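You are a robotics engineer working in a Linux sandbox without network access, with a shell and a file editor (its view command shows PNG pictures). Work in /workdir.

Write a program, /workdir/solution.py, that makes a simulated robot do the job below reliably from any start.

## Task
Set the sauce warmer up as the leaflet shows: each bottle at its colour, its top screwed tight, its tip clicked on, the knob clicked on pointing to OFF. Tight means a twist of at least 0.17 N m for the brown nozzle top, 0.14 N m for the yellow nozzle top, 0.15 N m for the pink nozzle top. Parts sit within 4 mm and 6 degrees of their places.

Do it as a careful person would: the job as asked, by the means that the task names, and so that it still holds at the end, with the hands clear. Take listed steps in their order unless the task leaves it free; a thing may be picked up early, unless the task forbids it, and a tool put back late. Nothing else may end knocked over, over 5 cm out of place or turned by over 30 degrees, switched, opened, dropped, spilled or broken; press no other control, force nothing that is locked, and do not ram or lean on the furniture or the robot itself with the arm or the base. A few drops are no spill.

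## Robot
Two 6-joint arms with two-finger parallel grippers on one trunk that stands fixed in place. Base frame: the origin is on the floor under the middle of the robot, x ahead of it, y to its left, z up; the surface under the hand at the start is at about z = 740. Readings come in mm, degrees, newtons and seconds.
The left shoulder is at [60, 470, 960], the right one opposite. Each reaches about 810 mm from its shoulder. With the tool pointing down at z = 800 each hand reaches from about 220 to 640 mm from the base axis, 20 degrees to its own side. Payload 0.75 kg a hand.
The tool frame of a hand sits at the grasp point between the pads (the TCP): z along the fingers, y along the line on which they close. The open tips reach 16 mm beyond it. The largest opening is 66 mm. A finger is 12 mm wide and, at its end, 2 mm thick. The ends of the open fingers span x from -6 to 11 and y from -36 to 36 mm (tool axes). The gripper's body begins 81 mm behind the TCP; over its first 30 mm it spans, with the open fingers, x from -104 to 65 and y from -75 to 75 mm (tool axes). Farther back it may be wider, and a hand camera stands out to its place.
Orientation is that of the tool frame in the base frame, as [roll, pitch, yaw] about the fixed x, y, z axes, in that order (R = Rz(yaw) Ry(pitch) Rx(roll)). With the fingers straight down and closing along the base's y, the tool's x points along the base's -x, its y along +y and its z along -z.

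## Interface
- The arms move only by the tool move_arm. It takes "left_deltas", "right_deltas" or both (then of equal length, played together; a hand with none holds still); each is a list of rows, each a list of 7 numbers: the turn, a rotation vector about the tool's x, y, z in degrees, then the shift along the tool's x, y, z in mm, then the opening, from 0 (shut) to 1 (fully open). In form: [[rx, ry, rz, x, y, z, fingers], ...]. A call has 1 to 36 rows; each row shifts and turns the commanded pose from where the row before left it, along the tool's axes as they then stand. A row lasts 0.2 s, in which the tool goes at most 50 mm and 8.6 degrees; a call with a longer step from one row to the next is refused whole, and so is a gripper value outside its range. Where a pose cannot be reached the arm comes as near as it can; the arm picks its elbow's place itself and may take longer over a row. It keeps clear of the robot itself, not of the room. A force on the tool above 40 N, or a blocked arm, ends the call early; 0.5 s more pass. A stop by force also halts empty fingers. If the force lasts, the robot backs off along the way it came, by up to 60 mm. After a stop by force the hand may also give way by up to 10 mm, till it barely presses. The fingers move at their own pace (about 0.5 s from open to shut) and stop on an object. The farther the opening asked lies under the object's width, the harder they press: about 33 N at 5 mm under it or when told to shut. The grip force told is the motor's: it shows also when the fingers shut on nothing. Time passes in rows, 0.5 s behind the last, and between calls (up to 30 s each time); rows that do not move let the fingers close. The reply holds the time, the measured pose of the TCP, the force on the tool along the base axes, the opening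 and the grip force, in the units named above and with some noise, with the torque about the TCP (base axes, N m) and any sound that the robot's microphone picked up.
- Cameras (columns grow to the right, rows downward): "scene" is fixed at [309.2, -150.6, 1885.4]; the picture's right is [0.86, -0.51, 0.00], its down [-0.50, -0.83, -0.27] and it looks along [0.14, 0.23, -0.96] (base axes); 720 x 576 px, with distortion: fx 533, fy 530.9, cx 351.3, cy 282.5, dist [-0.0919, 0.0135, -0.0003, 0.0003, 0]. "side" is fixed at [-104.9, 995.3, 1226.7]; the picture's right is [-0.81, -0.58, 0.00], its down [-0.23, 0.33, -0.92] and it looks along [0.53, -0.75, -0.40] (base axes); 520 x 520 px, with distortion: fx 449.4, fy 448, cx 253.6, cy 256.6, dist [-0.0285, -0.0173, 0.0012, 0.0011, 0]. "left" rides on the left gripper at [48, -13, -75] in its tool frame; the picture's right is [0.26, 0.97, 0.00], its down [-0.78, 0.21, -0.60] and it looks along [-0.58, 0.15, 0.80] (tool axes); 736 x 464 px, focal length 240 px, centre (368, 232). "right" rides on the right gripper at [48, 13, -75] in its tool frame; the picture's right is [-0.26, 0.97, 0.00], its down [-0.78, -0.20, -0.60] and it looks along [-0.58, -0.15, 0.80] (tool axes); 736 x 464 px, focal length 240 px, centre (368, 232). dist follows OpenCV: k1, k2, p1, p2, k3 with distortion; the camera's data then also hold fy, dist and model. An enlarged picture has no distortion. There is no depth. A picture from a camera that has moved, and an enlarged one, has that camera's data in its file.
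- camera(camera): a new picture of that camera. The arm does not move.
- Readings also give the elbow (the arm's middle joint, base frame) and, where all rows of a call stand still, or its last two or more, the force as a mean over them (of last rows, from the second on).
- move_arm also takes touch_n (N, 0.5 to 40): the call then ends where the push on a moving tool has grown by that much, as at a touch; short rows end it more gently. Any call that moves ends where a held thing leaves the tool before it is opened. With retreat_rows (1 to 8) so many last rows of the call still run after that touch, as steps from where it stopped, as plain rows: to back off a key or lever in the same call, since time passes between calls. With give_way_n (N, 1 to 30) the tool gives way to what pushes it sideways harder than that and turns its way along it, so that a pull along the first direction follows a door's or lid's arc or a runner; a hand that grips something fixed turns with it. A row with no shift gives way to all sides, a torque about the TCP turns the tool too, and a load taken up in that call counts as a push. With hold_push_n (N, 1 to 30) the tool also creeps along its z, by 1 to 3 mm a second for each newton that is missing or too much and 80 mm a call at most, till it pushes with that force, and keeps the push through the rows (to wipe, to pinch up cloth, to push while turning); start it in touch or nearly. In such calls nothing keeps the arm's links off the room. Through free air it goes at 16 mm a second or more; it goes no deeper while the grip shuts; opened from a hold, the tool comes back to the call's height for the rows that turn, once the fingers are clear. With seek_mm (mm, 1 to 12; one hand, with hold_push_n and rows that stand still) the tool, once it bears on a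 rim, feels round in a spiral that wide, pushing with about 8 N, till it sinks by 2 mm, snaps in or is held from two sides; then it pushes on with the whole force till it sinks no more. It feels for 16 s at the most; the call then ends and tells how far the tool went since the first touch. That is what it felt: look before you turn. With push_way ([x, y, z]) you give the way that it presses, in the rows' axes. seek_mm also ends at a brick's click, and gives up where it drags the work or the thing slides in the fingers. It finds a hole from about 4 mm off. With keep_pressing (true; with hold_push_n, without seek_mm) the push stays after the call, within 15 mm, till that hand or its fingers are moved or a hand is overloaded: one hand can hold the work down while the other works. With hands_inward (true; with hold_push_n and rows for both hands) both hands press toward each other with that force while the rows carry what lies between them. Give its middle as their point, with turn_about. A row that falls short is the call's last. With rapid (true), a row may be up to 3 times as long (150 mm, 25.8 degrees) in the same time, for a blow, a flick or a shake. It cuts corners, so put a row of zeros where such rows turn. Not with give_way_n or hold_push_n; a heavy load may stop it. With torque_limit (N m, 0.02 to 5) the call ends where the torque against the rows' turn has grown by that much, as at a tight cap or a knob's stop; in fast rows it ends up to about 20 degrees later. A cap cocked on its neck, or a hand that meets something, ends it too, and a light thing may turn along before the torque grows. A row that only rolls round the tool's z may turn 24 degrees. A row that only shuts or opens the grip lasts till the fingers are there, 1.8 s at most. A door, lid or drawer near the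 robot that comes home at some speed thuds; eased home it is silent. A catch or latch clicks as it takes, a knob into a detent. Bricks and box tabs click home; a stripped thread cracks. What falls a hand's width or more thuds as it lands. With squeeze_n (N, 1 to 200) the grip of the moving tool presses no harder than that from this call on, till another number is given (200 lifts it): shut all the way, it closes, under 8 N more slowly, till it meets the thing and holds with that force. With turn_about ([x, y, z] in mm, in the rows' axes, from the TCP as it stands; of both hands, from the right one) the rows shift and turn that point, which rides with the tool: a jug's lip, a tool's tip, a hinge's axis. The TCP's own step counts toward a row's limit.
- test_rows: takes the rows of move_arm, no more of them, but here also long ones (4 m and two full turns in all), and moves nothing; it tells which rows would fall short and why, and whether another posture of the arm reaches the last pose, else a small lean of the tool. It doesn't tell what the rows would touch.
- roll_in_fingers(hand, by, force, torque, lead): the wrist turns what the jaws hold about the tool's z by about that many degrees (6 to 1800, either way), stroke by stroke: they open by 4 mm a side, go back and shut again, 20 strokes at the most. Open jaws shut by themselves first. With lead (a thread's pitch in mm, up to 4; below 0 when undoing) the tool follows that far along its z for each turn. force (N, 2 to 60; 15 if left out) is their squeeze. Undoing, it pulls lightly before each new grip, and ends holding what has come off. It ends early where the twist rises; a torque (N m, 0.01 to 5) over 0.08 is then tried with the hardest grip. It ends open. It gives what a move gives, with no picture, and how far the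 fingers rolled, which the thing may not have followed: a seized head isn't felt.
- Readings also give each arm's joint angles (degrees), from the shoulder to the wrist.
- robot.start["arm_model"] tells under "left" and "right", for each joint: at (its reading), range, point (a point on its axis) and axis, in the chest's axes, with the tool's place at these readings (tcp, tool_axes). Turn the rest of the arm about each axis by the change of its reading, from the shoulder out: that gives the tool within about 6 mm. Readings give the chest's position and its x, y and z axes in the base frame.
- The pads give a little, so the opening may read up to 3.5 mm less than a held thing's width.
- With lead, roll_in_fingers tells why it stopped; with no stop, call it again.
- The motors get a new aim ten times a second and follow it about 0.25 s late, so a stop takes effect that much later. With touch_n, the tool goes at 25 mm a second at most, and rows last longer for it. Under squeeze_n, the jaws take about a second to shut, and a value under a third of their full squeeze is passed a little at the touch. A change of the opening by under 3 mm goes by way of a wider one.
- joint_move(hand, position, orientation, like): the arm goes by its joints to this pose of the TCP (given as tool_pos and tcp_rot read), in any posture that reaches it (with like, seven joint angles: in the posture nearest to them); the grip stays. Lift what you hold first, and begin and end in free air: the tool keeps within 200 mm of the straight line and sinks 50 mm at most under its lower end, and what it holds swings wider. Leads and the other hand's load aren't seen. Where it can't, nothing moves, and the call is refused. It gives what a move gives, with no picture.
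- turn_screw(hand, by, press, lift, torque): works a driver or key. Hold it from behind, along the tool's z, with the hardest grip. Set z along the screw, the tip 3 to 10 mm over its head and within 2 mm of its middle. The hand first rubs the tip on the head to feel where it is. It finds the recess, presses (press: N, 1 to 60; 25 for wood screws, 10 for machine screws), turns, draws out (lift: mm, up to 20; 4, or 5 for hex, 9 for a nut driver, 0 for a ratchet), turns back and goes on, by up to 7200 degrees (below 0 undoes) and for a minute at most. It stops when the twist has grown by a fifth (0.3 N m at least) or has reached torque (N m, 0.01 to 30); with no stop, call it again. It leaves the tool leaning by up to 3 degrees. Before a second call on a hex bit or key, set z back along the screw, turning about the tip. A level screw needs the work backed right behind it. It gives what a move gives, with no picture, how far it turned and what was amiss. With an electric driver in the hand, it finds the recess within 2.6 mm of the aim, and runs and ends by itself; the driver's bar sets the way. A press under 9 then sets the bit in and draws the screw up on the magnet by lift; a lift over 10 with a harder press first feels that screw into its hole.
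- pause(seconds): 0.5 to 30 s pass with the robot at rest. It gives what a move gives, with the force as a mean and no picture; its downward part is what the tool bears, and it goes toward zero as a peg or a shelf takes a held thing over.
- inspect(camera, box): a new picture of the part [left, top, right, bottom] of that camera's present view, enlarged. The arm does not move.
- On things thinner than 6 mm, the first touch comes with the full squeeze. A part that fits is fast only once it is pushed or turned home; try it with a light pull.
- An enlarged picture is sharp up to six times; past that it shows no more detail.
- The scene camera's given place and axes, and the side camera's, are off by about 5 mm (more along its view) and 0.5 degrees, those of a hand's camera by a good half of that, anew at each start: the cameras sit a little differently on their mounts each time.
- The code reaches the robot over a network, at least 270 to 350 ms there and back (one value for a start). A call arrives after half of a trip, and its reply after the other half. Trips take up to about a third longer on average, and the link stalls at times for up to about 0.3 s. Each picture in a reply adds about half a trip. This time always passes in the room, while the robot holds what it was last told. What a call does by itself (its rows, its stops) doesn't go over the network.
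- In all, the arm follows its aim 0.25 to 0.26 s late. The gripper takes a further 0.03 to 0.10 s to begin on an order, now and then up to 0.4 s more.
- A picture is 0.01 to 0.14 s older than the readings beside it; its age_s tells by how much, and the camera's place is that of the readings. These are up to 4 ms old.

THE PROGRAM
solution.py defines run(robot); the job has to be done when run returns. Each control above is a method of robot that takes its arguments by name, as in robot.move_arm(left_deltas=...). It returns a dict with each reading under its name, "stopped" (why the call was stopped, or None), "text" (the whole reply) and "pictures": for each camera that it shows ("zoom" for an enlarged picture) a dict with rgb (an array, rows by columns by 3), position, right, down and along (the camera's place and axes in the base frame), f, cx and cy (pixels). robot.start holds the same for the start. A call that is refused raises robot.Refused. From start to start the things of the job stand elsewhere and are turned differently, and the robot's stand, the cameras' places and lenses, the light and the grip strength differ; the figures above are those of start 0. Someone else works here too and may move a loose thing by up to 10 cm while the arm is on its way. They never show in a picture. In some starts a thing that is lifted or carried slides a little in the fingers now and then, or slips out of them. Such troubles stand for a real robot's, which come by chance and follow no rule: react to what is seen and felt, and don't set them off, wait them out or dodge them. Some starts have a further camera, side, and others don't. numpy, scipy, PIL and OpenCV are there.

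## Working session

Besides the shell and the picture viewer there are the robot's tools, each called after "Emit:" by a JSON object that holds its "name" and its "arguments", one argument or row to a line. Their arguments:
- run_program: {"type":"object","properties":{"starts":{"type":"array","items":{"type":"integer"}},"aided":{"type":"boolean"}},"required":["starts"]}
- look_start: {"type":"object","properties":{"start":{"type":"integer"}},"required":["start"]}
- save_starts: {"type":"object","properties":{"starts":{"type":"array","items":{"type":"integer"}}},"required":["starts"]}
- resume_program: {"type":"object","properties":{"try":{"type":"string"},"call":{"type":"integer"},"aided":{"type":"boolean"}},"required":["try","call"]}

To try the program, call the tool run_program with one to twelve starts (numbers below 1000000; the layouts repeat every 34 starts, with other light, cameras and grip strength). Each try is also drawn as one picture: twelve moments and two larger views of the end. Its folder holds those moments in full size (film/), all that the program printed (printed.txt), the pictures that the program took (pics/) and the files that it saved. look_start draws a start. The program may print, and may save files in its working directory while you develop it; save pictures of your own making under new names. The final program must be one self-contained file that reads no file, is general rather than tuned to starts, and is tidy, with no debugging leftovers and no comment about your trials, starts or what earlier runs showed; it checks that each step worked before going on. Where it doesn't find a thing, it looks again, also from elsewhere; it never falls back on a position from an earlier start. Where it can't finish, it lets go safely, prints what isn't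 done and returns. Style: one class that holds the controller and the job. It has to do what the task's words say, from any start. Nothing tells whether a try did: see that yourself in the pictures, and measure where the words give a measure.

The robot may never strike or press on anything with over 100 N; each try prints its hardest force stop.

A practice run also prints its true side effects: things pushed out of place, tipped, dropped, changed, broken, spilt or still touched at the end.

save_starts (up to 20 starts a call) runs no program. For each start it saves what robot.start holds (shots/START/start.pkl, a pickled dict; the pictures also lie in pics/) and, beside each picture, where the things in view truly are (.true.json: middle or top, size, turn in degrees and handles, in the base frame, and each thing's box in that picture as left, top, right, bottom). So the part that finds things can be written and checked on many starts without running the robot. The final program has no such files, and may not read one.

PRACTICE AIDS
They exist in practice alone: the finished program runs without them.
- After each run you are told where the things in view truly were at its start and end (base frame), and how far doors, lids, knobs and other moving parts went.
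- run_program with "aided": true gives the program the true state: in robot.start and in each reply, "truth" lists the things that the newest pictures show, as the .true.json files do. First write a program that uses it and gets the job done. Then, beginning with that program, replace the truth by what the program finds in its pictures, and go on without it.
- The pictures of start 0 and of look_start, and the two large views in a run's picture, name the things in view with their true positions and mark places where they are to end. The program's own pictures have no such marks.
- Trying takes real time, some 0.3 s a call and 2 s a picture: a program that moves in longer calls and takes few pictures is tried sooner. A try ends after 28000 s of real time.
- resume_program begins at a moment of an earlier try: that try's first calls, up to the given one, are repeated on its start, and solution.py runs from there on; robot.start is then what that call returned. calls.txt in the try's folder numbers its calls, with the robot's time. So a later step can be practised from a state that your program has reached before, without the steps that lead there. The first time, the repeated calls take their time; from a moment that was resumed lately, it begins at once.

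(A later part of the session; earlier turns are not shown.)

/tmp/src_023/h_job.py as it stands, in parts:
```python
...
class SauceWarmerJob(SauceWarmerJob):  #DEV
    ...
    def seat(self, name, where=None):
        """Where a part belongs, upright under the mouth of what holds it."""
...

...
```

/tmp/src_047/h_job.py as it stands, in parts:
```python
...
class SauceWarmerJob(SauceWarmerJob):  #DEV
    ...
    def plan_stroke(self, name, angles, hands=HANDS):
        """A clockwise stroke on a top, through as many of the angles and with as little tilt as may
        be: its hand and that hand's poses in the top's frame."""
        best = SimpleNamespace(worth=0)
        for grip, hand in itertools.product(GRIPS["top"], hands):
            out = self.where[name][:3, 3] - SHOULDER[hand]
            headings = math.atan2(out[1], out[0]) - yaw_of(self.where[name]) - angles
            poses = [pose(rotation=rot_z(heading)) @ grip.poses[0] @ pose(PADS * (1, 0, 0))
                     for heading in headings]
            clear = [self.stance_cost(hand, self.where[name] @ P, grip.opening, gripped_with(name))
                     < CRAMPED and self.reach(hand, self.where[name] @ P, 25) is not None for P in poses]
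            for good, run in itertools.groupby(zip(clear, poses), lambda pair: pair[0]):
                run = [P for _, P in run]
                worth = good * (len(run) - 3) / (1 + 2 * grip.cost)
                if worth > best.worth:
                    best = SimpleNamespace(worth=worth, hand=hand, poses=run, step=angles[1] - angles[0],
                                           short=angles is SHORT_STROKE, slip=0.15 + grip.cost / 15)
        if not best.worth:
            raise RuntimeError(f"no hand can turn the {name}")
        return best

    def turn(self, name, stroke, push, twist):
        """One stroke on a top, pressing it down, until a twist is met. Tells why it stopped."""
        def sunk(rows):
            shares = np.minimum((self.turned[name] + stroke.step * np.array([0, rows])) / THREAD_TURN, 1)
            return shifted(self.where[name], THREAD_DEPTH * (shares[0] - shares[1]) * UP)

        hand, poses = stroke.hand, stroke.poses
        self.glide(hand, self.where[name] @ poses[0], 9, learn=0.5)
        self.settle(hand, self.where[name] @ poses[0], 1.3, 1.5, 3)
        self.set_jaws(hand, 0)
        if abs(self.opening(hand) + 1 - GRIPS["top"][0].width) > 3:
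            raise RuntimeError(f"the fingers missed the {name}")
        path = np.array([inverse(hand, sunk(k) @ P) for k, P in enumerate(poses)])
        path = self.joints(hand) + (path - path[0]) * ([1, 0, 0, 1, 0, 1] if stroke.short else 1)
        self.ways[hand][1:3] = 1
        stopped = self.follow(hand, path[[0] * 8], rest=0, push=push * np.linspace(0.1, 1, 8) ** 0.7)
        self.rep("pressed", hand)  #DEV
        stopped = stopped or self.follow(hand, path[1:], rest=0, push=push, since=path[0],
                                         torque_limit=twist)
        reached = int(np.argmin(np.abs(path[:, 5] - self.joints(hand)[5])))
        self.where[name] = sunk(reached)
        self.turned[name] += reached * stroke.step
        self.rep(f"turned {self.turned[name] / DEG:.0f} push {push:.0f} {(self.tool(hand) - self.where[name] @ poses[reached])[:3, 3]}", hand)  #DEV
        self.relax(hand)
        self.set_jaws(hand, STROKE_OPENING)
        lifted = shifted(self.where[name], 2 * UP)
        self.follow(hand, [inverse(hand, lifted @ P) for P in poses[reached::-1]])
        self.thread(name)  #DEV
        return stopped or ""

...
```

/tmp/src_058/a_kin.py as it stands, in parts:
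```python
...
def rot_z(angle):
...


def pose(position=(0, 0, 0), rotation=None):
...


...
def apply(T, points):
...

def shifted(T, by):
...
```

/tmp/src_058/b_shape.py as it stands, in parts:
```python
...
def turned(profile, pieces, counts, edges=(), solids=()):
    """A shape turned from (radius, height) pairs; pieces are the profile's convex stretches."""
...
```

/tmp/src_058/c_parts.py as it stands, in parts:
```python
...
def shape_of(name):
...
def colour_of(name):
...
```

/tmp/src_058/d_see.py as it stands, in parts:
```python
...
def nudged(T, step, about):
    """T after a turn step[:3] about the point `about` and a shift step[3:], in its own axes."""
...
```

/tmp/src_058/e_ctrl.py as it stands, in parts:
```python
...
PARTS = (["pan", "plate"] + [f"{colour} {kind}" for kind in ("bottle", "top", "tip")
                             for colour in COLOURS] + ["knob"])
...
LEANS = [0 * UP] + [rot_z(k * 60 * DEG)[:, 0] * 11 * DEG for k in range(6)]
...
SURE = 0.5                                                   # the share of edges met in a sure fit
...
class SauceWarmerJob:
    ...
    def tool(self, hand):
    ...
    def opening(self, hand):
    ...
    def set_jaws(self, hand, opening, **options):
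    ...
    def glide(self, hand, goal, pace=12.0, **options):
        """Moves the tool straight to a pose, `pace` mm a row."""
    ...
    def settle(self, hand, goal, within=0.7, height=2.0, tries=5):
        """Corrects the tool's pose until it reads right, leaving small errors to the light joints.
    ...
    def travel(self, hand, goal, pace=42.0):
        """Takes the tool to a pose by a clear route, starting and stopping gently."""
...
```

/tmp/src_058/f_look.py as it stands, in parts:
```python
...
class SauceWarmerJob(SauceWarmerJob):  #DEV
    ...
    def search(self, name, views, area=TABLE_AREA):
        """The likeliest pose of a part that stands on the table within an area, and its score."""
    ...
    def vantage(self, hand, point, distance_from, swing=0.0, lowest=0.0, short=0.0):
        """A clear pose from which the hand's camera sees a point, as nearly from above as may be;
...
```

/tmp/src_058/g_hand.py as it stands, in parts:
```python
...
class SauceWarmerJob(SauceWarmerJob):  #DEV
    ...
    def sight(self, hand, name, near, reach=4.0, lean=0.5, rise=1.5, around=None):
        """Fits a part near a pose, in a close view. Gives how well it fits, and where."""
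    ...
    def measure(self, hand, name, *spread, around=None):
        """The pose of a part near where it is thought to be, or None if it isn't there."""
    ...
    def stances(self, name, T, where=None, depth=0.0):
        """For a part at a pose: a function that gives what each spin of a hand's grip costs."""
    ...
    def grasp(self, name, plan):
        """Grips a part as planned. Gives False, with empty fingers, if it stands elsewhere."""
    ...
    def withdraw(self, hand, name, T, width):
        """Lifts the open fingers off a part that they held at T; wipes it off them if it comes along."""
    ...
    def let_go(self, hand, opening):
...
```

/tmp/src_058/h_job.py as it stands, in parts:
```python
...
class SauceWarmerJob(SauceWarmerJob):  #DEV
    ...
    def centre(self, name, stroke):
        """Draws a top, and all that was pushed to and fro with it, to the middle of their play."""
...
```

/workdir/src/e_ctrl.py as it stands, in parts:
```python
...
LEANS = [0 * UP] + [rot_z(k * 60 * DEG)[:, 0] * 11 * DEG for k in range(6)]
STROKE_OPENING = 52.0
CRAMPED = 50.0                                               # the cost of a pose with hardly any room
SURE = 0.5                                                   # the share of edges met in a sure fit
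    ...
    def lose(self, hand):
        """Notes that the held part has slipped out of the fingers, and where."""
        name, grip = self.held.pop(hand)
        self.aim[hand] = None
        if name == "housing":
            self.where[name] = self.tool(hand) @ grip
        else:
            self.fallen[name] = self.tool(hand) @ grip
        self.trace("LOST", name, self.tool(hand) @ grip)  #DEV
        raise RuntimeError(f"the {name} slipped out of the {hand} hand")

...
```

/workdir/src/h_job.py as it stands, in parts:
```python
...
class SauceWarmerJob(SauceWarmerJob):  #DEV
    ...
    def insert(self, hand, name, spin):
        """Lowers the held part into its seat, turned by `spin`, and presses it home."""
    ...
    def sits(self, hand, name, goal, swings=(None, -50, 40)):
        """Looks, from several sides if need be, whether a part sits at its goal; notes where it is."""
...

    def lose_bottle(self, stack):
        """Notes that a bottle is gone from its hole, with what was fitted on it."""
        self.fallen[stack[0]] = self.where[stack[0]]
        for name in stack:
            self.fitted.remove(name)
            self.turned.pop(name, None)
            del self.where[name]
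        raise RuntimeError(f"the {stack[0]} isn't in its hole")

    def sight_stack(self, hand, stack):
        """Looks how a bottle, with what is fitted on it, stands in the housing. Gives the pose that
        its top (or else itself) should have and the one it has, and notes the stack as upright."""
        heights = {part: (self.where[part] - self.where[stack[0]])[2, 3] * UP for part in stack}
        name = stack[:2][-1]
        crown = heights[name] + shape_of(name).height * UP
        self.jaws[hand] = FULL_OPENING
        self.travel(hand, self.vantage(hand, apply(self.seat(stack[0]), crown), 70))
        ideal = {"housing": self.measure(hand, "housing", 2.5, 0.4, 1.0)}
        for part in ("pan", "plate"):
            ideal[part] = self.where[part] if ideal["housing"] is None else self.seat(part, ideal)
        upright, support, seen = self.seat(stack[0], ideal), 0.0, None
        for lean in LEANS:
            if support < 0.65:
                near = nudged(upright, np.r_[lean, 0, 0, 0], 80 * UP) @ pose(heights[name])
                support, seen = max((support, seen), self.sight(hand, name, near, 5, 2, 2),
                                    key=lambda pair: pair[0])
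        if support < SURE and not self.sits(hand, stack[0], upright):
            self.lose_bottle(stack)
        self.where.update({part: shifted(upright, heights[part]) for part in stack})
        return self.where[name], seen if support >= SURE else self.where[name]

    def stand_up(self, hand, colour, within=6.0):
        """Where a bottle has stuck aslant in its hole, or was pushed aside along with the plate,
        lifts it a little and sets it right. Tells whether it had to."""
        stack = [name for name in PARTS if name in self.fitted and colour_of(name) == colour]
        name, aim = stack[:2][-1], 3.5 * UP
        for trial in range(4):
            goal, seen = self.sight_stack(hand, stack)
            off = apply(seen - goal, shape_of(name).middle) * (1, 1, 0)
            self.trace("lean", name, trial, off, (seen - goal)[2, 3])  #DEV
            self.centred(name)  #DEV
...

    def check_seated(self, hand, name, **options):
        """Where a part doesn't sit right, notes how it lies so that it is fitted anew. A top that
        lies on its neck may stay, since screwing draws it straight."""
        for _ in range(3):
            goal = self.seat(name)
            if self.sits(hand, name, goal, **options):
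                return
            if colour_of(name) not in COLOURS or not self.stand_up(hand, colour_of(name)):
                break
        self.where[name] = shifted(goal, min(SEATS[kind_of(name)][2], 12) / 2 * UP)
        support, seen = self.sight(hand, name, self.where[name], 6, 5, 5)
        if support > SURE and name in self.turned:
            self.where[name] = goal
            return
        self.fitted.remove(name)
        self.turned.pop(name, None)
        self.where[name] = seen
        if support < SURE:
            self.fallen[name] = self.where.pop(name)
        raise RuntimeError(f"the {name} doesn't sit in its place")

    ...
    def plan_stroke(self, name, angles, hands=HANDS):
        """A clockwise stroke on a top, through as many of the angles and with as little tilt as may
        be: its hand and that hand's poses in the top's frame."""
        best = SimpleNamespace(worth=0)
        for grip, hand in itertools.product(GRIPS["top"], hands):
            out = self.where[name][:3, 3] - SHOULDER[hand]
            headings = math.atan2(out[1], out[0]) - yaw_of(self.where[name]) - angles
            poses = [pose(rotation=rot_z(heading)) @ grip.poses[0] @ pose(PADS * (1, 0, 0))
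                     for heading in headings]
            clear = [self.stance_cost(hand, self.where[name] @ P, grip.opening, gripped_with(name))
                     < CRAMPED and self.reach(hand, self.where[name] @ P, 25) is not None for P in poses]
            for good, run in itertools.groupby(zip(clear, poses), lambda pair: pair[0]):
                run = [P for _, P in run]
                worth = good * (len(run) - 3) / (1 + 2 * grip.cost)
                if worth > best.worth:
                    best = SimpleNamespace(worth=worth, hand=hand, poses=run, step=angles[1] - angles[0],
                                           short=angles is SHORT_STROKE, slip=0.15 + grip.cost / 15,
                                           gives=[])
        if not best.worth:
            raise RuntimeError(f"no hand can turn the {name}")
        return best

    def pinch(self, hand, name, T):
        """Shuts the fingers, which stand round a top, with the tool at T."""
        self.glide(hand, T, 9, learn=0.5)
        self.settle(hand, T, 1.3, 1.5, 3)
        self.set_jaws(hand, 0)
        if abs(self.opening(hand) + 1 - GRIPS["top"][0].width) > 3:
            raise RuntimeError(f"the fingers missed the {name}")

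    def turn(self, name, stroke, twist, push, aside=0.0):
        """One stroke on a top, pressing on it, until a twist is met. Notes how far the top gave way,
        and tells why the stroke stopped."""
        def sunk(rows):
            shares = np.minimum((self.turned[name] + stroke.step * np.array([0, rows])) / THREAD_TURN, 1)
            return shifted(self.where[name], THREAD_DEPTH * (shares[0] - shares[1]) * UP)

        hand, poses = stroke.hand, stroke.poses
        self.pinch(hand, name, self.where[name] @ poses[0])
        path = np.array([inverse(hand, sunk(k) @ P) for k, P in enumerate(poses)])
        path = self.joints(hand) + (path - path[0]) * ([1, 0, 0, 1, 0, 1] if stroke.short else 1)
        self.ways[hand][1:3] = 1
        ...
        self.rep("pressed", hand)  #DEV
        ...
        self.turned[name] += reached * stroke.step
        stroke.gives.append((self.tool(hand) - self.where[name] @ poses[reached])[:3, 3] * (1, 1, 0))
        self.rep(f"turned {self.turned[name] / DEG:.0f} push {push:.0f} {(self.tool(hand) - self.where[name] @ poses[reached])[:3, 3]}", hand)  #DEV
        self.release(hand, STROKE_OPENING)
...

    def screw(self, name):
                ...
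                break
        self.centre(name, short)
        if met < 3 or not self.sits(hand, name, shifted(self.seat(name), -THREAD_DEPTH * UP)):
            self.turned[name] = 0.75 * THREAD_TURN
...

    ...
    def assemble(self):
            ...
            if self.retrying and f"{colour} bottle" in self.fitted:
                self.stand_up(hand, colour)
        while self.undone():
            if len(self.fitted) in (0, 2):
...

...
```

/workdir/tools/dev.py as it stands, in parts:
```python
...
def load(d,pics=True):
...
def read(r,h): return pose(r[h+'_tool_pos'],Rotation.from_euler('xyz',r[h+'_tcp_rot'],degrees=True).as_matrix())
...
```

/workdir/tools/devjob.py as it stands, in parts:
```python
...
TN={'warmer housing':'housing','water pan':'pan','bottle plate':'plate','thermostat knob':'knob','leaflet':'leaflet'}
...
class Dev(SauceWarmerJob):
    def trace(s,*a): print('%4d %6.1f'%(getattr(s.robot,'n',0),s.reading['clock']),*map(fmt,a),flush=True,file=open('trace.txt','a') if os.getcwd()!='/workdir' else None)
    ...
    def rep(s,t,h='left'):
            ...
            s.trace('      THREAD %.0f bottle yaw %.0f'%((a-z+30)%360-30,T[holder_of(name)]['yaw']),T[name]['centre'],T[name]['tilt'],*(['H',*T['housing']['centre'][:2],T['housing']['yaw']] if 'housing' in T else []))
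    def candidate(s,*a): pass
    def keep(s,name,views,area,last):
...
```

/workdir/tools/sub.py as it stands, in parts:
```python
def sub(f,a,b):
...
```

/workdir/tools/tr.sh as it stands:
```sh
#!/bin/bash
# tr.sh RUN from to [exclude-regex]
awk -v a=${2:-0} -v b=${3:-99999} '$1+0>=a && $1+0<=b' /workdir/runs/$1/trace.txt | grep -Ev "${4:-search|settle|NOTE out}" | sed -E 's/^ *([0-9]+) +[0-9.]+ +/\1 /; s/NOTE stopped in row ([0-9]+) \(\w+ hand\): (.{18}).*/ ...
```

```bash
cd /workdir && python3 - <<'EOF'
import sys; sys.path.insert(0,'tools')
from sub import sub
s=open('src/h_job.py').read()
a=s.index('    def lose_bottle(self, stack):'); b=s.index('    def check_seated(')
new='''    def lose_bottle(self, stack):
        """Notes that a bottle is gone from its hole, with what was fitted on it."""
        self.fallen[stack[0]] = self.where[stack[0]]
        for name in stack:
            self.fitted.remove(name)
            self.turned.pop(name, None)
            del self.where[name]
        raise RuntimeError(f"the {stack[0]} isn't in its hole")

    def sight_stack(self, hand, stack, name, height):
        """For a bottle in the warmer, or its top at some height over the bottle's foot: the pose
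        that it should have by the housing, and the one that it has."""
        self.jaws[hand] = FULL_OPENING
        crown = apply(self.seat(stack[0]), height + shape_of(name).height * UP)
        self.travel(hand, self.vantage(hand, crown, 70))
        ideal = {"housing": self.measure(hand, "housing", 2.5, 0.4, 1.0)}
        for part in ("pan", "plate"):
            ideal[part] = self.where[part] if ideal["housing"] is None else self.seat(part, ideal)
        upright, support, seen = self.seat(stack[0], ideal), 0.0, None
        for lean in LEANS:
            if support < 0.65:
                near = nudged(upright, np.r_[lean, 0, 0, 0], 80 * UP) @ pose(height)
                support, seen = max((support, seen), self.sight(hand, name, near, 5, 2, 2),
                                    key=lambda pair: pair[0])
        if support < SURE and not self.sits(hand, stack[0], upright):
            self.lose_bottle(stack)
        return shifted(upright, height), shifted(upright, height) if support < SURE else seen

    def stand_up(self, hand, colour, within=LEANING):
        """Where a bottle has stuck aslant in its hole, or was pushed aside along with the plate,
        lifts it a little and sets it right. Tells whether it had to."""
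        def note(T):
            self.where.update({part: T @ pose(heights[part] - heights[name]) for part in stack})

        stack = [name for name in PARTS if name in self.fitted and colour_of(name) == colour]
        heights = {part: (self.where[part] - self.where[stack[0]])[2, 3] * UP for part in stack}
        name, aim = stack[:2][-1], 3.5 * UP
        for trial in range(4):
            goal, seen = self.sight_stack(hand, stack, name, heights[name])
            off = apply(seen - goal, shape_of(name).height * UP) * (1, 1, 0)
            self.trace("lean", name, trial, off, apply(seen - goal, 16 * UP))  #DEV
            self.centred(name)  #DEV
            if within < 6 and trial == 0 and 'truth' in self.robot.r.start: within = 2.0  #DEV
            elif np.linalg.norm(off) < within or trial == 3:  #DEV
#KEEP            if np.linalg.norm(off) < within or trial == 3:
                note(shifted(goal, np.clip(off, -LEANING, LEANING)))
                return trial > 0
            aim = aim - 0.7 * np.clip(off, -3, 3) * (trial > 0)
            note(seen if np.linalg.norm(off) > LEANING else shifted(goal, off))
            plan = self.plan(name, self.stances(name, self.where[name]), self.stances(name, goal, {name: goal}))
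            self.trace("right it", plan.cost, *([plan.hand, plan.take] if plan.cost < np.inf else []))  #DEV
            if plan.cost < np.inf and self.grasp(name, plan):
                T = shifted(goal, aim) @ inv(self.held[plan.hand][1])
                self.glide(plan.hand, T, 3, learn=0.5)
                self.settle(plan.hand, T, 0.8, 1.5, 3)
                self.rep(f"righted {(self.tool(plan.hand) - T)[:3, 3]}", plan.hand)  #DEV
                self.centred(name)  #DEV
                self.let_go(plan.hand, plan.grip.opening)
            note(goal)

'''
s=s[:a]+new+s[b:]
a=s.index('    def pinch(self, hand, name, T):'); b=s.index('    def turn(self, name')
s=s[:a]+s[b:]
open('src/h_job.py','w').write(s)
sub('h','''        self.pinch(hand, name, self.where[name] @ poses[0])
''','''        self.glide(hand, self.where[name] @ poses[0], 9, learn=0.5)
        self.settle(hand, self.where[name] @ poses[0], 1.3, 1.5, 3)
        self.set_jaws(hand, 0)
        if abs(self.opening(hand) + 1 - GRIPS["top"][0].width) > 3:
            raise RuntimeError(f"the fingers missed the {name}")
''')
sub('h','''until a twist is met. Notes how far the top gave way,
        and tells why the stroke stopped."""''','''until a twist is met. Tells why it stopped."""''')
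sub('h','''        stroke.gives.append((self.tool(hand) - self.where[name] @ poses[reached])[:3, 3] * (1, 1, 0))
''','')
sub('h''',''' slip=0.15 + grip.cost / 15,
                                           gives=[])''',''' slip=0.15 + grip.cost / 15)''')
sub('h','''        self.centre(name, short)
''','''        self.withdraw(hand, name, self.where[name] @ short.poses[0], GRIPS["top"][0].width)
''')
sub('h','''            self.stand_up(hand, colour)
            self.check_seated(hand, f"{colour} tip")''','''            self.stand_up(hand, colour, OFF_CENTRE)
            self.check_seated(hand, f"{colour} tip")''')
sub('e','''STROKE_OPENING = 52.0
''','''LEANING, OFF_CENTRE = 6.0, 2.8                               # how far off its place a top is then
STROKE_OPENING = 52.0
''')
sub('e','''        if name == "housing":
            self.where[name] = self.tool(hand) @ grip''','''        if name in self.fitted + ["housing"]:
            self.where[name] = self.tool(hand) @ grip''')
sub('/workdir/tools/devjob.py','''    def candidate(s''','''    def centred(s,name):
        if 'truth' not in s.robot.r.start: return
        T={TN.get(t['name']):t for t in s.robot.camera(camera='left').get('truth',[])}
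        if 'housing' not in T: return
        H=pose([*T['housing']['centre'][:2],0],rot_z(T['housing']['yaw']*DEG));o=[]
        for n in ['pan','plate']+[c+k for c in COLOURS for k in(' bottle',' top')]:
            if n in T: o+=[n[0]+n.split()[-1][:2],np.array(T[n]['centre'][:2])-apply(H,[-32.3+71*s.holes.get(colour_of(n),0),4.9,0])[:2]]+(['t%d z%d'%(T[n]['tilt'],T[n]['centre'][2])] if n==name else [])
        s.trace('      OFFS',*o)
    def candidate(s''')
EOF
python3 tools/build.py /tmp/sol_try.py; grep -n "def vantage" -A22 src/f_look.py
```

```text
2271 lines; longest 117
237:    def vantage(self, hand, point, distance_from, swing=0.0, lowest=0.0, short=0.0):
238-        """A clear pose from which the hand's camera sees a point, as nearly from above as may be;
239-        the tool points `short` of it."""
240-        heading = math.atan2(*(point - SHOULDER[hand])[1::-1])
241-        point = point - short * rot_z(heading + swing)[:, 0]
242-        for back, tilt in itertools.product(distance_from + np.arange(0, 400, 50), range(0, 56, 8)):
243-            R = tool_down(heading + swing, tilt * DEG, heading)
244-            T = pose(point - back * R[:, 2], R)
245-            q = self.reach(hand, T, 35)
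246-            if (q is not None and T[2, 3] > lowest
247-                    and self.clearance(self.arm_balls(hand, q, FULL_OPENING, self.held.get(hand))) > 25):
248-                return T
249-        raise RuntimeError(f"the {hand} hand finds no place to look from")
250-
251-    def tour(self, hand, shift=(0, 0, 0)):
252-        """Views of the hand's half of the table."""
253-        side = 1 if hand == "left" else -1
254-        views = []
255-        for x, y, z, heading, tilt in ((330, 20, 1030, -25, 0), (400, 0, 1060, -5, 24),
256-                                       (490, 130, 1070, -75, 14), (430, 250, 1070, 0, 26),
257-                                       (480, 340, 1050, 50, 4), (340, 290, 1030, 0, 0)):
258-            y += 70 + (110 if hand == "left" and y > 200 else 0)
259-            self.travel(hand, pose(np.array([x, side * y, z]) + shift,
```

Emit:
{"name": "run_program", "arguments": {
  "starts": [439,455,402,406,410,414],
  "aided": true
}}

```text
start 439: the program ran to its end; ended at 2293 s after 1148 calls; force stops 1, the hardest at 40 N; side effects: none; picture: runs/059_start439/film.png
truly, at the start (base frame, mm): warmer housing middle [470.0, 90.0, 788.0], turned -90.0 degrees; water pan middle [584.0, 496.0, 782.0], turned -150.0 degrees; bottle plate middle [357.0, 467.0, 757.0], turned -101.0 degrees; brown squeeze bottle middle [604.0, -354.0, 814.0], turned 177.0 degrees; yellow squeeze bottle middle [571.0, -126.0, 814.0], turned -99.0 degrees; pink squeeze bottle middle [560.0, -242.0, 814.0], turned -89.0 degrees; brown nozzle top middle [317.0, -51.0, 761.0], turned -31.0 degrees; brown tip cap middle [565.0, 59.0, 749.0], turned 66.0 degrees; yellow nozzle top middle [418.0, -133.0, 761.0], turned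 -36.0 degrees; yellow tip cap middle [289.0, -186.0, 749.0], turned 170.0 degrees; pink nozzle top middle [392.0, -341.0, 761.0], turned -57.0 degrees; pink tip cap middle [578.0, -41.0, 749.0], turned -180.0 degrees; thermostat knob middle [312.0, 61.0, 753.0], turned 120.0 degrees
truly, at the end (base frame, mm): warmer housing middle [465.0, 87.0, 788.0], turned -92.0 degrees; water pan middle [471.0, 119.0, 802.0], turned 88.0 degrees; bottle plate middle [471.0, 119.0, 851.0], turned -92.0 degrees; brown squeeze bottle middle [473.0, 190.0, 838.0], turned 39.0 degrees; yellow squeeze bottle middle [471.0, 120.0, 838.0], turned 127.0 degrees; pink squeeze bottle middle [469.0, 48.0, 838.0], turned -91.0 degrees; brown nozzle top middle [473.0, 190.0, 921.0], turned 89.0 degrees; brown tip cap middle [473.0, 190.0, 942.0], turned 49.0 degrees; yellow nozzle top middle [471.0, 120.0, 921.0], turned 147.0 degrees; yellow tip cap middle [471.0, 120.0, 942.0], turned 150.0 degrees; pink nozzle top middle [469.0, 48.0, 921.0], turned -86.0 degrees; pink tip cap middle [469.0, 48.0, 942.0], turned -45.0 degrees; thermostat knob middle [466.0, -32.0, 840.0], turned -92.0 degrees
Trouble: the warmer doesn't slide aside.
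fitted 12 real 2428 cpu 167

start 455: the program ran to its end; ended at 1779 s after 903 calls; force stops 0; side effects: none; picture: runs/059_start455/film.png
truly, at the start (base frame, mm): warmer housing middle [546.0, 208.0, 788.0], turned -78.0 degrees; water pan middle [663.0, 528.0, 782.0], turned -44.0 degrees; bottle plate middle [448.0, 517.0, 757.0], turned -82.0 degrees; brown squeeze bottle middle [682.0, -220.0, 814.0], turned -21.0 degrees; yellow squeeze bottle middle [672.0, -13.0, 814.0], turned -78.0 degrees; pink squeeze bottle middle [706.0, -135.0, 814.0], turned 66.0 degrees; brown nozzle top middle [475.0, -46.0, 761.0], turned -66.0 degrees; brown tip cap middle [465.0, -173.0, 749.0], turned 83.0 degrees; yellow nozzle top middle [549.0, -156.0, 761.0], turned -10.0 degrees; yellow tip cap middle [341.0, -83.0, 749.0], turned -164.0 degrees; pink nozzle top middle [556.0, -234.0, 761.0], turned 141.0 degrees; pink tip cap middle [372.0, 312.0, 749.0], turned -178.0 degrees; thermostat knob middle [367.0, 160.0, 753.0], turned 99.0 degrees
truly, at the end (base frame, mm): warmer housing middle [546.0, 208.0, 788.0], turned -78.0 degrees; water pan middle [545.0, 241.0, 802.0], turned -78.0 degrees; bottle plate middle [545.0, 241.0, 851.0], turned -78.0 degrees; brown squeeze bottle middle [529.0, 311.0, 838.0], turned -171.0 degrees; yellow squeeze bottle middle [546.0, 240.0, 838.0], turned 109.0 degrees; pink squeeze bottle middle [558.0, 171.0, 838.0], turned 120.0 degrees; brown nozzle top middle [529.0, 311.0, 921.0], turned 112.0 degrees; brown tip cap middle [529.0, 311.0, 942.0], turned 138.0 degrees; yellow nozzle top middle [546.0, 240.0, 921.0], turned -169.0 degrees; yellow tip cap middle [546.0, 240.0, 942.0], turned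 -137.0 degrees; pink nozzle top middle [558.0, 171.0, 921.0], turned -122.0 degrees; pink tip cap middle [558.0, 171.0, 942.0], turned 149.0 degrees; thermostat knob middle [575.0, 92.0, 840.0], turned -79.0 degrees
fitted 12 real 1758 cpu 124

start 402: the program ran to its end; ended at 1880 s after 933 calls; force stops 0; side effects: none; picture: runs/059_start402/film.png
truly, at the start (base frame, mm): warmer housing middle [476.0, 94.0, 788.0], turned -86.0 degrees; water pan middle [582.0, 470.0, 782.0], turned -151.0 degrees; bottle plate middle [305.0, 312.0, 757.0], turned -91.0 degrees; brown squeeze bottle middle [609.0, -362.0, 814.0], turned -172.0 degrees; yellow squeeze bottle middle [490.0, -120.0, 814.0], turned -21.0 degrees; pink squeeze bottle middle [594.0, -173.0, 814.0], turned 156.0 degrees; brown nozzle top middle [373.0, -149.0, 761.0], turned -56.0 degrees; brown tip cap middle [540.0, -377.0, 749.0], turned -117.0 degrees; yellow nozzle top middle [478.0, -199.0, 761.0], turned -106.0 degrees; yellow tip cap middle [328.0, 6.0, 749.0], turned -112.0 degrees; pink nozzle top middle [412.0, -271.0, 761.0], turned -2.0 degrees; pink tip cap middle [600.0, -271.0, 749.0], turned -41.0 degrees; thermostat knob middle [295.0, -88.0, 753.0], turned -77.0 degrees; leaflet middle [692.0, 112.0, 873.0], turned -94.0 degrees
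truly, at the end (base frame, mm): warmer housing middle [476.0, 94.0, 788.0], turned -86.0 degrees; water pan middle [479.0, 127.0, 802.0], turned 94.0 degrees; bottle plate middle [479.0, 127.0, 851.0], turned -86.0 degrees; brown squeeze bottle middle [475.0, 198.0, 838.0], turned 35.0 degrees; yellow squeeze bottle middle [478.0, 126.0, 838.0], turned 178.0 degrees; pink squeeze bottle middle [483.0, 57.0, 838.0], turned -69.0 degrees; brown nozzle top middle [475.0, 198.0, 921.0], turned -123.0 degrees; brown tip cap middle [475.0, 198.0, 942.0], turned -113.0 degrees; yellow nozzle top middle [478.0, 126.0, 921.0], turned 64.0 degrees; yellow tip cap middle [478.0, 126.0, 942.0], turned -94.0 degrees; pink nozzle top middle [483.0, 57.0, 921.0], turned 28.0 degrees; pink tip cap middle [483.0, 57.0, 942.0], turned 8.0 degrees; thermostat knob middle [489.0, -25.0, 840.0], turned -85.0 degrees
Trouble: the pan slipped out of the left hand.
fitted 12 real 1968 cpu 135

start 406: the program ran to its end; ended at 1705 s after 892 calls; force stops 0; side effects: none; picture: runs/059_start406/film.png
truly, at the start (base frame, mm): warmer housing middle [530.0, 244.0, 788.0], turned -92.0 degrees; water pan middle [636.0, 623.0, 782.0], turned -125.0 degrees; bottle plate middle [448.0, 581.0, 757.0], turned -98.0 degrees; brown squeeze bottle middle [555.0, -202.0, 814.0], turned -12.0 degrees; yellow squeeze bottle middle [614.0, 5.0, 814.0], turned -76.0 degrees; pink squeeze bottle middle [707.0, -98.0, 814.0], turned -27.0 degrees; brown nozzle top middle [470.0, 6.0, 761.0], turned 33.0 degrees; brown tip cap middle [295.0, 38.0, 749.0], turned -74.0 degrees; yellow nozzle top middle [527.0, -67.0, 761.0], turned 166.0 degrees; yellow tip cap middle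 [634.0, -241.0, 749.0], turned -19.0 degrees; pink nozzle top middle [372.0, -145.0, 761.0], turned 53.0 degrees; pink tip cap middle [325.0, -1.0, 749.0], turned 89.0 degrees; thermostat knob middle [378.0, 211.0, 753.0], turned -65.0 degrees; leaflet middle [752.0, 274.0, 873.0], turned -89.0 degrees
truly, at the end (base frame, mm): warmer housing middle [530.0, 244.0, 788.0], turned -92.0 degrees; water pan middle [538.0, 276.0, 802.0], turned 88.0 degrees; bottle plate middle [537.0, 275.0, 851.0], turned -92.0 degrees; brown squeeze bottle middle [541.0, 347.0, 838.0], turned 139.0 degrees; yellow squeeze bottle middle [536.0, 275.0, 838.0], turned -132.0 degrees; pink squeeze bottle middle [533.0, 206.0, 838.0], turned 84.0 degrees; brown nozzle top middle [541.0, 347.0, 921.0], turned 170.0 degrees; brown tip cap middle [541.0, 347.0, 942.0], turned -35.0 degrees; yellow nozzle top middle [536.0, 275.0, 921.0], turned -64.0 degrees; yellow tip cap middle [536.0, 275.0, 942.0], turned 90.0 degrees; pink nozzle top middle [533.0, 206.0, 921.0], turned -132.0 degrees; pink tip cap middle [533.0, 206.0, 942.0], turned 120.0 degrees; thermostat knob middle [530.0, 125.0, 840.0], turned -93.0 degrees
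Trouble: the plate slipped out of the left hand.
fitted 12 real 1698 cpu 109

start 410: the program ran to its end; ended at 1835 s after 974 calls; force stops 1, the hardest at 40 N; side effects: none; picture: runs/059_start410/film.png
truly, at the start (base frame, mm): warmer housing middle [503.0, 149.0, 788.0], turned -89.0 degrees; water pan middle [620.0, 504.0, 782.0], turned 10.0 degrees; bottle plate middle [377.0, 462.0, 757.0], turned -120.0 degrees; brown squeeze bottle middle [469.0, -367.0, 814.0], turned -119.0 degrees; yellow squeeze bottle middle [496.0, -60.0, 814.0], turned 151.0 degrees; pink squeeze bottle middle [692.0, -158.0, 814.0], turned 136.0 degrees; brown nozzle top middle [291.0, -45.0, 761.0], turned -87.0 degrees; brown tip cap middle [496.0, -251.0, 749.0], turned -54.0 degrees; yellow nozzle top middle [497.0, -187.0, 761.0], turned -96.0 degrees; yellow tip cap middle [401.0, -249.0, 749.0], turned -172.0 degrees; pink nozzle top middle [307.0, -175.0, 761.0], turned 139.0 degrees; pink tip cap middle [348.0, -29.0, 749.0], turned 154.0 degrees; thermostat knob middle [365.0, 47.0, 753.0], turned -80.0 degrees; leaflet middle [703.0, 158.0, 873.0], turned -94.0 degrees
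truly, at the end (base frame, mm): warmer housing middle [503.0, 149.0, 788.0], turned -89.0 degrees; water pan middle [508.0, 181.0, 802.0], turned -90.0 degrees; bottle plate middle [507.0, 180.0, 851.0], turned -90.0 degrees; brown squeeze bottle middle [506.0, 251.0, 838.0], turned 42.0 degrees; yellow squeeze bottle middle [506.0, 180.0, 838.0], turned -8.0 degrees; pink squeeze bottle middle [509.0, 108.0, 839.0], turned -93.0 degrees; brown nozzle top middle [506.0, 251.0, 921.0], turned 14.0 degrees; brown tip cap middle [506.0, 251.0, 942.0], turned -66.0 degrees; yellow nozzle top middle [506.0, 180.0, 921.0], turned 43.0 degrees; yellow tip cap middle [506.0, 180.0, 942.0], turned -124.0 degrees; pink nozzle top middle [509.0, 108.0, 921.0], turned -125.0 degrees; pink tip cap middle [509.0, 108.0, 942.0], turned 171.0 degrees; thermostat knob middle [509.0, 30.0, 840.0], turned -90.0 degrees
fitted 12 real 1870 cpu 119

start 414: the program ran to its end; ended at 1878 s after 983 calls; force stops 1, the hardest at 40 N; side effects: none; picture: runs/059_start414/film.png
truly, at the start (base frame, mm): warmer housing middle [495.0, 105.0, 788.0], turned -86.0 degrees; water pan middle [557.0, 459.0, 782.0], turned 108.0 degrees; bottle plate middle [334.0, 323.0, 757.0], turned -93.0 degrees; brown squeeze bottle middle [639.0, -358.0, 814.0], turned 149.0 degrees; yellow squeeze bottle middle [528.0, -183.0, 814.0], turned -111.0 degrees; pink squeeze bottle middle [510.0, -287.0, 814.0], turned 41.0 degrees; brown nozzle top middle [414.0, -120.0, 761.0], turned -173.0 degrees; brown tip cap middle [607.0, -258.0, 749.0], turned 142.0 degrees; yellow nozzle top middle [431.0, -200.0, 761.0], turned 2.0 degrees; yellow tip cap middle [588.0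, -152.0, 749.0], turned 177.0 degrees; pink nozzle top middle [328.0, -292.0, 761.0], turned 73.0 degrees; pink tip cap middle [274.0, 34.0, 749.0], turned -118.0 degrees; thermostat knob middle [305.0, 146.0, 753.0], turned -17.0 degrees; leaflet middle [700.0, 90.0, 873.0], turned -91.0 degrees
truly, at the end (base frame, mm): warmer housing middle [495.0, 105.0, 788.0], turned -86.0 degrees; water pan middle [497.0, 136.0, 802.0], turned 94.0 degrees; bottle plate middle [497.0, 137.0, 851.0], turned -86.0 degrees; brown squeeze bottle middle [492.0, 206.0, 838.0], turned -37.0 degrees; yellow squeeze bottle middle [498.0, 138.0, 838.0], turned 104.0 degrees; pink squeeze bottle middle [502.0, 67.0, 838.0], turned 62.0 degrees; brown nozzle top middle [492.0, 206.0, 921.0], turned -73.0 degrees; brown tip cap middle [492.0, 206.0, 942.0], turned 162.0 degrees; yellow nozzle top middle [498.0, 138.0, 921.0], turned -174.0 degrees; yellow tip cap middle [498.0, 138.0, 942.0], turned 164.0 degrees; pink nozzle top middle [502.0, 67.0, 921.0], turned 111.0 degrees; pink tip cap middle [502.0, 67.0, 942.0], turned -38.0 degrees; thermostat knob middle [509.0, -13.0, 840.0], turned -86.0 degrees
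fitted 12 real 1980 cpu 112
```

```bash
cd /workdir; grep -H "FAILED\|LOST\|CLINGS\|crack\|NOTE stopped.*force" runs/059_*/trace.txt | cut -c1-230; cat > tools/cen.py <<'EOF'
import sys,re,glob,numpy as np
np.set_printoptions(precision=1,suppress=True)
E=[];E2=[]
for f in sorted(glob.glob(f'/workdir/runs/{sys.argv[1]}_*/trace.txt')):
    L=open(f).read().split('\n');print(f[14:26]);out=''
    for i,l in enumerate(L):
        w=l.split()
        if len(w)>3 and w[2]=='measure' and w[3]=='housing': hs=w[4]+'/'+w[5]
        if len(w)>3 and w[2]=='lean':
            v=[np.array(x.split(),float) for x in re.findall(r'\[(.*?)\]',l)]
            m=re.search(w[3][0]+w[4][:2]+r' \[(.*?)\] (t\d+)',L[i+1]) if 'OFFS' in L[i+1] else None
            if w[5]=='0': print(out) if out else 0;out=' %s %s:'%(w[0],w[3][0])
            t=np.array(m[1].split(),float) if m else None
            out+=' h%s m%s t%s%s |'%(hs,v[0][:2],t,m[2] if m else '')
            if m: E.append(v[0][:2]-t);E2.append(v[1][:2]-t)
    print(out)
for e in E,E2: e=np.array(e);print(e.mean(0),e.std(0),np.linalg.norm(e,axis=1).max())
EOF
python3 tools/cen.py 059
```

```text
runs/059_start402/trace.txt:  51  140.9 LOST pan <575.1 463.2 897.7 y27.4 t0.7>
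runs/059_start402/trace.txt:  51  140.9 FAILED lose:112 < send:125 < follow:147 < travel:289 < place:263 < assemble:384 < work:420 the pan slipped out of the left hand
runs/059_start406/trace.txt:  87  206.2 LOST plate <502.7 490.5 875.1 y84.3 t1.2>
runs/059_start406/trace.txt:  87  206.2 FAILED lose:112 < send:125 < follow:147 < travel:289 < place:263 < assemble:384 < work:420 the plate slipped out of the left hand
runs/059_start410/trace.txt: 656 1316.8    NOTE stopped in row 8 (left hand): the force on the tool passed its limit at 40 N (the readings are from after the stop); the commanded pose is now the measured one
runs/059_start414/trace.txt: 620 1268.9    NOTE stopped in row 2 (left hand): the force on the tool passed its limit at 40 N (the readings are from after the stop); the commanded pose is now the measured one
runs/059_start439/trace.txt: 114  250.2 FAILED clear_ahead:420 < assemble:381 < work:420 the warmer doesn't slide aside
runs/059_start439/trace.txt: 820 1724.1    NOTE stopped in row 2 (left hand): the force on the tool passed its limit at 40 N (the readings are from after the stop); the commanded pose is now the measured one
059_start402
 842 b: h0.94/0.48 m[-1.   1.7] t[-0.7  1.6]t0 | h0.94/0.48 m[1.  1.5] t[1.3 0.6]t0 |
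 868 y: h0.76/0.37 m[-0.3  0.6] t[0.4 0.4]t0 | h0.75/0.36 m[-1.1  0.3] t[-0.6 -0.6]t0 |
 897 p: h0.86/0.16 m[ 1.4 -1.7] t[ 0.4 -1.7]t0 | h0.90/0.16 m[-0.6  1.3] t[-0.6  1.3]t0 |
059_start406
 778 b: h0.91/0.42 m[0.3 3. ] t[1.5 1.9]t0 | h0.92/0.43 m[-1.   0.4] t[ 0.5 -0.1]t0 |
 805 y: h0.93/0.46 m[1.1 1.9] t[2.  1.9]t0 | h0.90/0.46 m[2.6 0.9] t[3.  0.9]t0 | h0.93/0.46 m[-1.1 -0.8] t[-1.  -1.1]t0 |
 852 p: h0.96/0.26 m[ 1.2 -0.4] t[ 0.5 -0.1]t1 | h0.86/0.30 m[-0.7  0.4] t[-0.6  0.8]t0 |
059_start410
 852 b: h0.87/0.50 m[0.3 1.8] t[0.9 1.6]t0 | h0.93/0.50 m[-0.9 -1. ] t[-0.1 -1.4]t0 |
 876 y: h0.87/0.34 m[0.9 1.2] t[1.7 0.6]t0 | h0.81/0.35 m[-0.3 -0.7] t[-0.3 -1.4]t0 |
 909 p: h0.92/0.19 m[1.7 0.7] t[1.4 0.6]t0 | h0.92/0.20 m[ 1.8 -1.8] t[ 1.4 -2.4]t0 | h0.92/0.20 m[ 0.1 -1.9] t[ 0.4 -2.4]t0 |
059_start414
 854 b: h0.94/0.48 m[-2.1 -0.5] t[-1.7 -0.4]t0 | h0.94/0.49 m[ 1.1 -0.1] t[ 1.3 -0.4]t2 |
 881 y: h0.89/0.32 m[-1.7 -1.3] t[-1.6 -1.6]t0 | h0.88/0.31 m[ 1.9 -2.3] t[ 2.4 -2.6]t0 | h0.91/0.31 m[-1.5  1.6] t[-1.6  0.4]t1 | h0.89/0.32 m[-0.4  0.7] t[0.4 0.4]t0 |
 954 p: h0.79/0.20 m[-0.9 -0.8] t[-0.6 -0.7]t0 | h0.93/0.20 m[-0.9  0.6] t[-0.6  0.3]t0 |
059_start439
 998 b: h0.71/0.51 m[-1.4 -0.6] t[-1.5 -1.1]t0 | h0.73/0.56 m[ 2.6 -1.3] t[ 2.5 -2.1]t0 | h0.75/0.48 m[-2.4 -1.1] t[-2.5 -1.1]t0 | h0.73/0.53 m[-0.5 -0.2] t[-0.5 -0.1]t0 |
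 1061 y: h0.68/0.30 m[-0.5 -0.2] t[-1.  -1.1]t0 | h0.66/0.30 m[ 0.6 -2. ] t[ 1.  -2.1]t0 | h0.67/0.31 m[0.1 1.6] t[-0.   0.9]t0 |
 1108 p: h0.84/0.17 m[-2.  -1.5] t[-1.5 -1.2]t0 | h0.95/0.19 m[ 0.8 -0.2] t[ 0.5 -0.1]t0 |
059_start455
 763 b: h0.92/0.50 m[0.  2.4] t[0.7 1.9]t0 | h0.92/0.50 m[2.3 0.5] t[2.7 0.9]t0 | h0.94/0.50 m[-1. -0.] t[-0.3 -0.1]t0 |
 805 y: h0.80/0.33 m[0.6 1.6] t[0.9 1.4]t0 | h0.78/0.34 m[ 1.1 -0.8] t[ 0.9 -0.6]t0 |
 838 p: h0.82/0.25 m[2.9 0.7] t[2.2 0.8]t0 | h0.86/0.20 m[ 2.3 -0.1] t[ 1.2 -0.2]t0 | h0.85/0.22 m[-0.2 -0.6] t[-0.8 -0.2]t0 |
[-0.2  0.2] [0.5 0.4] 1.6278820596099708
[-0.2  0.2] [0.5 0.4] 1.6401219466856727
```

```bash
cd /workdir && python3 tools/scr.py 059_start410 059_start414 059_start439 059_start402 059_start406 059_start455| sed -E 's#/m[-0-9]+/f#/f#g' | grep -v '^$' | cut -c1-420 | sed -E 's/^([0-9]+ l n[0-9,]+ \S+ \S+).*(840\/p5)/\1 .. \2/'; tools/tr.sh 059_start439 40 175 | grep -E "slid|aside|FAILED|plan|shut" | cut -c1-150
```

```text
== 059_start410
270 l n36,11 t0.0 t0.0:=0 .. 840/p5/f16=-20 | (20) T5 856/p11/f2=-7 | (15) 896/p11/f21=0 | (24) T3 900/p12/f4=0 | (21) T6 920/p12/f4=0 | SAVED tight
413 l n36,11 t0.0 t0.0:=0 .. 840/p5/f16=-16 | (18) T3 848/p11/f4=-8 | (19) T6 864/p11/f2=0 | (20) T3 868/p11/f3=0 | SAVED tight
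537 l n16,11 t8.0 t4.0:=0 .. 840/p5/f11=-14 | (16) 960/p5/f9=-13 | (24) T7 980/p11/f0=1 | F8 (3) 980/p11/f3=1 | (18) T3 988/p10/f2=0 | (18) T4 1000/p10/f2=1 | SAVED tight
== 059_start414
281 l n36,11 t0.0 t0.0:=0 .. 840/p5/f14=-19 | (20) 880/p11/f18=0 | (21) T3 888/p12/f1=-1 | (25) T7 908/p12/f0=-1 | (17) T4 920/p12/f1=-1 | SAVED tight
408 l n36,11 t0.0 t0.0:=0 .. 840/p5/f12=-16 | (23) T5 852/p11/f1=-6 | (19) T6 868/p11/f1=0 | (24) T3 872/p11/f0=0 | SAVED tight
528 l n14,11 t12.0 t8.0:=0 | (10) 104/p5/f5=98 | (14) 208/p5/f4=194 | (14) 312/p5/f17=286 | (6) 416/p5/f5=25 | (7) 520/p5/f4=114 | (20) 624/p5/f4=212 | (10) 728/p5/f6=306 | (6) 832/p5/f5=-20 | (6) 936/p5/f5=-20 | (25) F2 936/p11/f5=-20 | (13) 976/p10/f13=-5 | (28) T6 992/p10/f6=0 | (15) 1032/p10/f14=0 | (27) T4 1044/p10/f7=0 | (10) 1084/p10/f22=0 | (25) T3 1088/p11/f7=0 | SAVED tight
== 059_start439
 FAILED clear_ahead:420
400 l n36,11 t0.0 t0.0:=0 .. 840/p5/f13=-15 | (19) 880/p11/f18=-1 | (24) T3 888/p12/f3=-1 | (25) T4 900/p12/f3=-1 | (22) T6 916/p12/f1=-1 | SAVED tight
538 l n36,11 t0.0 t0.0:=0 .. 840/p5/f9=-19 | (21) T4 852/p11/f3=-8 | (18) T7 868/p11/f2=0 | (16) T3 868/p11/f3=0 | SAVED tight
675 l n16,11 t12.0 t8.0:=0 .. 840/p5/f4=-23 | (19) 960/p5/f4=-22 | (27) 1000/p11/f15=-1 | (24) T8 1024/p12/f-6=-1 | (18) T3 1028/p12/f0=0 | (21) 1068/p12/f19=0 | (26) F2 1068/p12/f-1=-1 | (16) 1108/p10/f28=0 | (23) T3 1112/p11/f-4=-1 | SAVED tight
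== 059_start402
 FAILED lose:112
320 l n36,11 t0.0 t0.0:=0 .. 840/p5/f9=-18 | (16) T4 852/p11/f5=-7 | (23) T3 860/p11/f5=-5 | (20) T4 872/p11/f7=-2 | SAVED tight
441 l n36,11 t0.0 t0.0:=0 .. 840/p5/f10=-18 | (24) T4 852/p11/f3=-8 | (23) T5 864/p11/f3=0 | (20) T3 868/p11/f6=0 | SAVED tight
556 l n14,11 t16.0 t12.0:=0 | (7) 104/p5/f4=103 | (5) 208/p5/f7=197 | (13) 312/p5/f6=288 | (11) 416/p5/f4=-1 | (11) 520/p5/f8=93 | (8) 624/p5/f6=169 | (16) 728/p5/f7=262 | (14) 832/p5/f6=-21 | (19) 936/p5/f6=-20 | (30) 976/p11/f26=-1 | (25) T3 984/p12/f1=0 | (19) T3 988/p12/f2=-1 | (19) T4 996/p12/f1=-1 | SAVED tight
== 059_start406
 FAILED lose:112
285 l n36,11 t0.0 t0.0:=0 .. 840/p5/f12=-22 | (21) T7 864/p11/f3=-3 | (19) 904/p11/f22=0 | (20) T9 932/p12/f3=0 | (22) T6 948/p12/f3=0 | SAVED tight
433 l n36,11 t0.0 t0.0:=0 .. 840/p5/f20=-12 | (19) T4 848/p11/f2=-5 | (22) T3 856/p11/f2=-3 | (19) T3 864/p11/f2=-1 | SAVED tight
554 l n36,11 t0.0 t0.0:=0 .. 840/p5/f13=-20 | (21) T6 860/p11/f9=-4 | (21) 900/p11/f24=0 | (28) T3 904/p12/f9=0 | (29) T3 908/p12/f9=0 | SAVED tight
== 059_start455
272 l n36,11 t0.0 t0.0:=0 .. 840/p5/f18=-12 | (24) T3 848/p11/f6=-5 | (17) T10 884/p11/f7=1 | (26) T4 896/p11/f6=1 | SAVED tight
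388 l n36,11 t0.0 t0.0:=0 .. 840/p5/f14=-17 | (15) T8 860/p11/f7=0 | (30) T3 868/p11/f5=0 | (22) T3 872/p11/f4=0 | SAVED tight
518 l n18,11 t12.0 t8.0:=0 | (18) 136/p5/f8=132 | (18) 272/p5/f7=241 | (16) 408/p5/f6=12 | (12) 544/p5/f6=139 | (20) 680/p5/f8=255 | (12) 816/p5/f8=-21 | (17) 952/p5/f6=-16 | (23) T6 972/p11/f7=-1 | (25) 1012/p11/f18=2 | (32) T3 1016/p12/f7=2 | (19) T3 1020/p12/f6=2 | SAVED tight
43 slide <461.1 90.0 740.1 y-90.1 t0.2> <411.1 90.1 740.1 y-90.1 t0.2>
48 shut 24.20 33.20 [0.11 0.99 -0.49]
49 slid [-16.9  -8.   -0. ] <374.2 85.9 819.3 y91.6 t1.4> F [23.9 -14.5 -8.1] Mz -0.170 op 24.60
50 slid [-4.1 -5.  -0. ] <361.5 82.9 819.7 y93.1 t1.4> F [22.6 -8.0 -7.2] Mz -0.342 op 24.60
51 slid [-2.9 -4.1 -0. ] <360.3 82.0 819.3 y93.2 t1.4> F [0.4 24.5 0.6] Mz -0.363 op 24.60
52 slid [-2.1 -3.8 -0. ] <359.5 81.7 819.3 y93.2 t1.7> F [2.6 25.4 2.1] Mz -0.280 op 24.60
53 slid [ 1.5  1.  -0. ] <355.8 76.9 819.1 y93.1 t1.9> F [-1.6 29.2 4.1] Mz -0.380 op 24.60
60 slide <408.0 92.8 740.3 y-85.8 t0.8> <411.1 90.1 740.1 y-90.1 t0.2>
65 shut 24.20 33.50 [0.54 0.42 -0.30]
66 slid [1.5 1.8 0. ] <355.9 76.2 817.6 y92.7 t0.3> F [9.0 -16.4 -4.2] Mz -0.772 op 24.60
73 slide <407.2 92.5 740.0 y-85.9 t0.3> <411.1 90.1 740.1 y-90.1 t0.2>
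78 shut 24.20 33.00 [0.02 -0.88 -0.05]
79 slid [ 1.8  2.1 -0. ] <355.6 75.8 818.9 y92.5 t0.1> F [9.9 -17.8 -5.7] Mz -0.769 op 24.60
86 slide <407.0 92.4 740.0 y-85.9 t0.3> <411.1 90.1 740.1 y-90.1 t0.2>
91 shut 24.20 33.40 [-0.1 1.2 -1.8]
92 slid [1.9 0.6 0. ] <355.4 77.4 816.8 y92.9 t0.5> F [2.4 -8.7 -6.3] Mz -0.782 op 24.60
99 slide <406.9 92.5 740.1 y-85.9 t0.4> <411.1 90.1 740.1 y-90.1 t0.2>
106 shut 24.20 33.50 [0.37 0.24 -0.14]
107 slid [1.7 1.1 0. ] <355.7 76.9 818.8 y92.9 t0.2> F [-11.5 10.7 1.9] Mz -0.789 op 24.60
114 FAILED clear_ahead:420 < assemble:381 < work:420 the warmer doesn't slide aside
119 aside brown tip 6.81 left <-0.8 1.4 23.4 y120.0 t16.0> <431.5 340.0 740.0 y30.0 t0.0>
125 shut 12.50 33.20 [0.11 0.80 -0.46]
138 aside yellow bottle 4.14 right <-1.8 -1.8 115.6 y-135.0 t20.0> <270.6 120.0 740.0 y15.0 t0.0>
144 shut 50.30 32.70 [0.6 1.1 -1.6]
156 aside pink tip 11.80 right <-1.3 -5.0 23.7 y-105.0 t32.0> <251.5 -100.0 740.0 y45.0 t0.0>
162 shut 12.10 32.90 [-0.26 -0.65 -0.66]
174 slide <406.7 92.5 739.7 y-85.9 t0.3> <461.1 90.0 740.1 y-90.1 t0.2>
```

```bash
cd /workdir && cat > /tmp/rel.py <<'EOF'
import sys; sys.path.insert(0,'/workdir/tools')
from devjob import *
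for run in sys.argv[1:]:
    H={c:[] for c in COLOURS}
    for i,(n,k,r) in enumerate(x for x in load('/workdir/runs/'+run,False) if x[0]!='note'):
        T={TN.get(t['name']):t for t in r.get('truth') or []}
        for c in COLOURS:
            if c+' top' in T and c+' bottle' in T and np.linalg.norm(np.subtract(T[c+' top']['centre'],T[c+' bottle']['centre'])-(0,0,86))<5:
                H[c].append((T[c+' top']['centre'][2]-T[c+' bottle']['centre'][2],T[c+' bottle']['yaw']-T[c+' top']['yaw']))
    o=[]
    for c in COLOURS:
        h=np.array(H[c]);z=h[h[:,0]>=88][3,1];o.append('%s end %d'%(c,(h[-1,1]-z+180)%360-180))
    print(run,o)
EOF
python3 /tmp/rel.py 059_start{439,455,402,406,410,414}
```

```text
059_start439 ['brown end -1', 'yellow end 0', 'pink end -1']
059_start455 ['brown end 1', 'yellow end 0', 'pink end 2']
059_start402 ['brown end -1', 'yellow end 0', 'pink end 0']
059_start406 ['brown end 1', 'yellow end -1', 'pink end 0']
059_start410 ['brown end 1', 'yellow end 1', 'pink end 1']
059_start414 ['brown end -1', 'yellow end -1', 'pink end -1']
```

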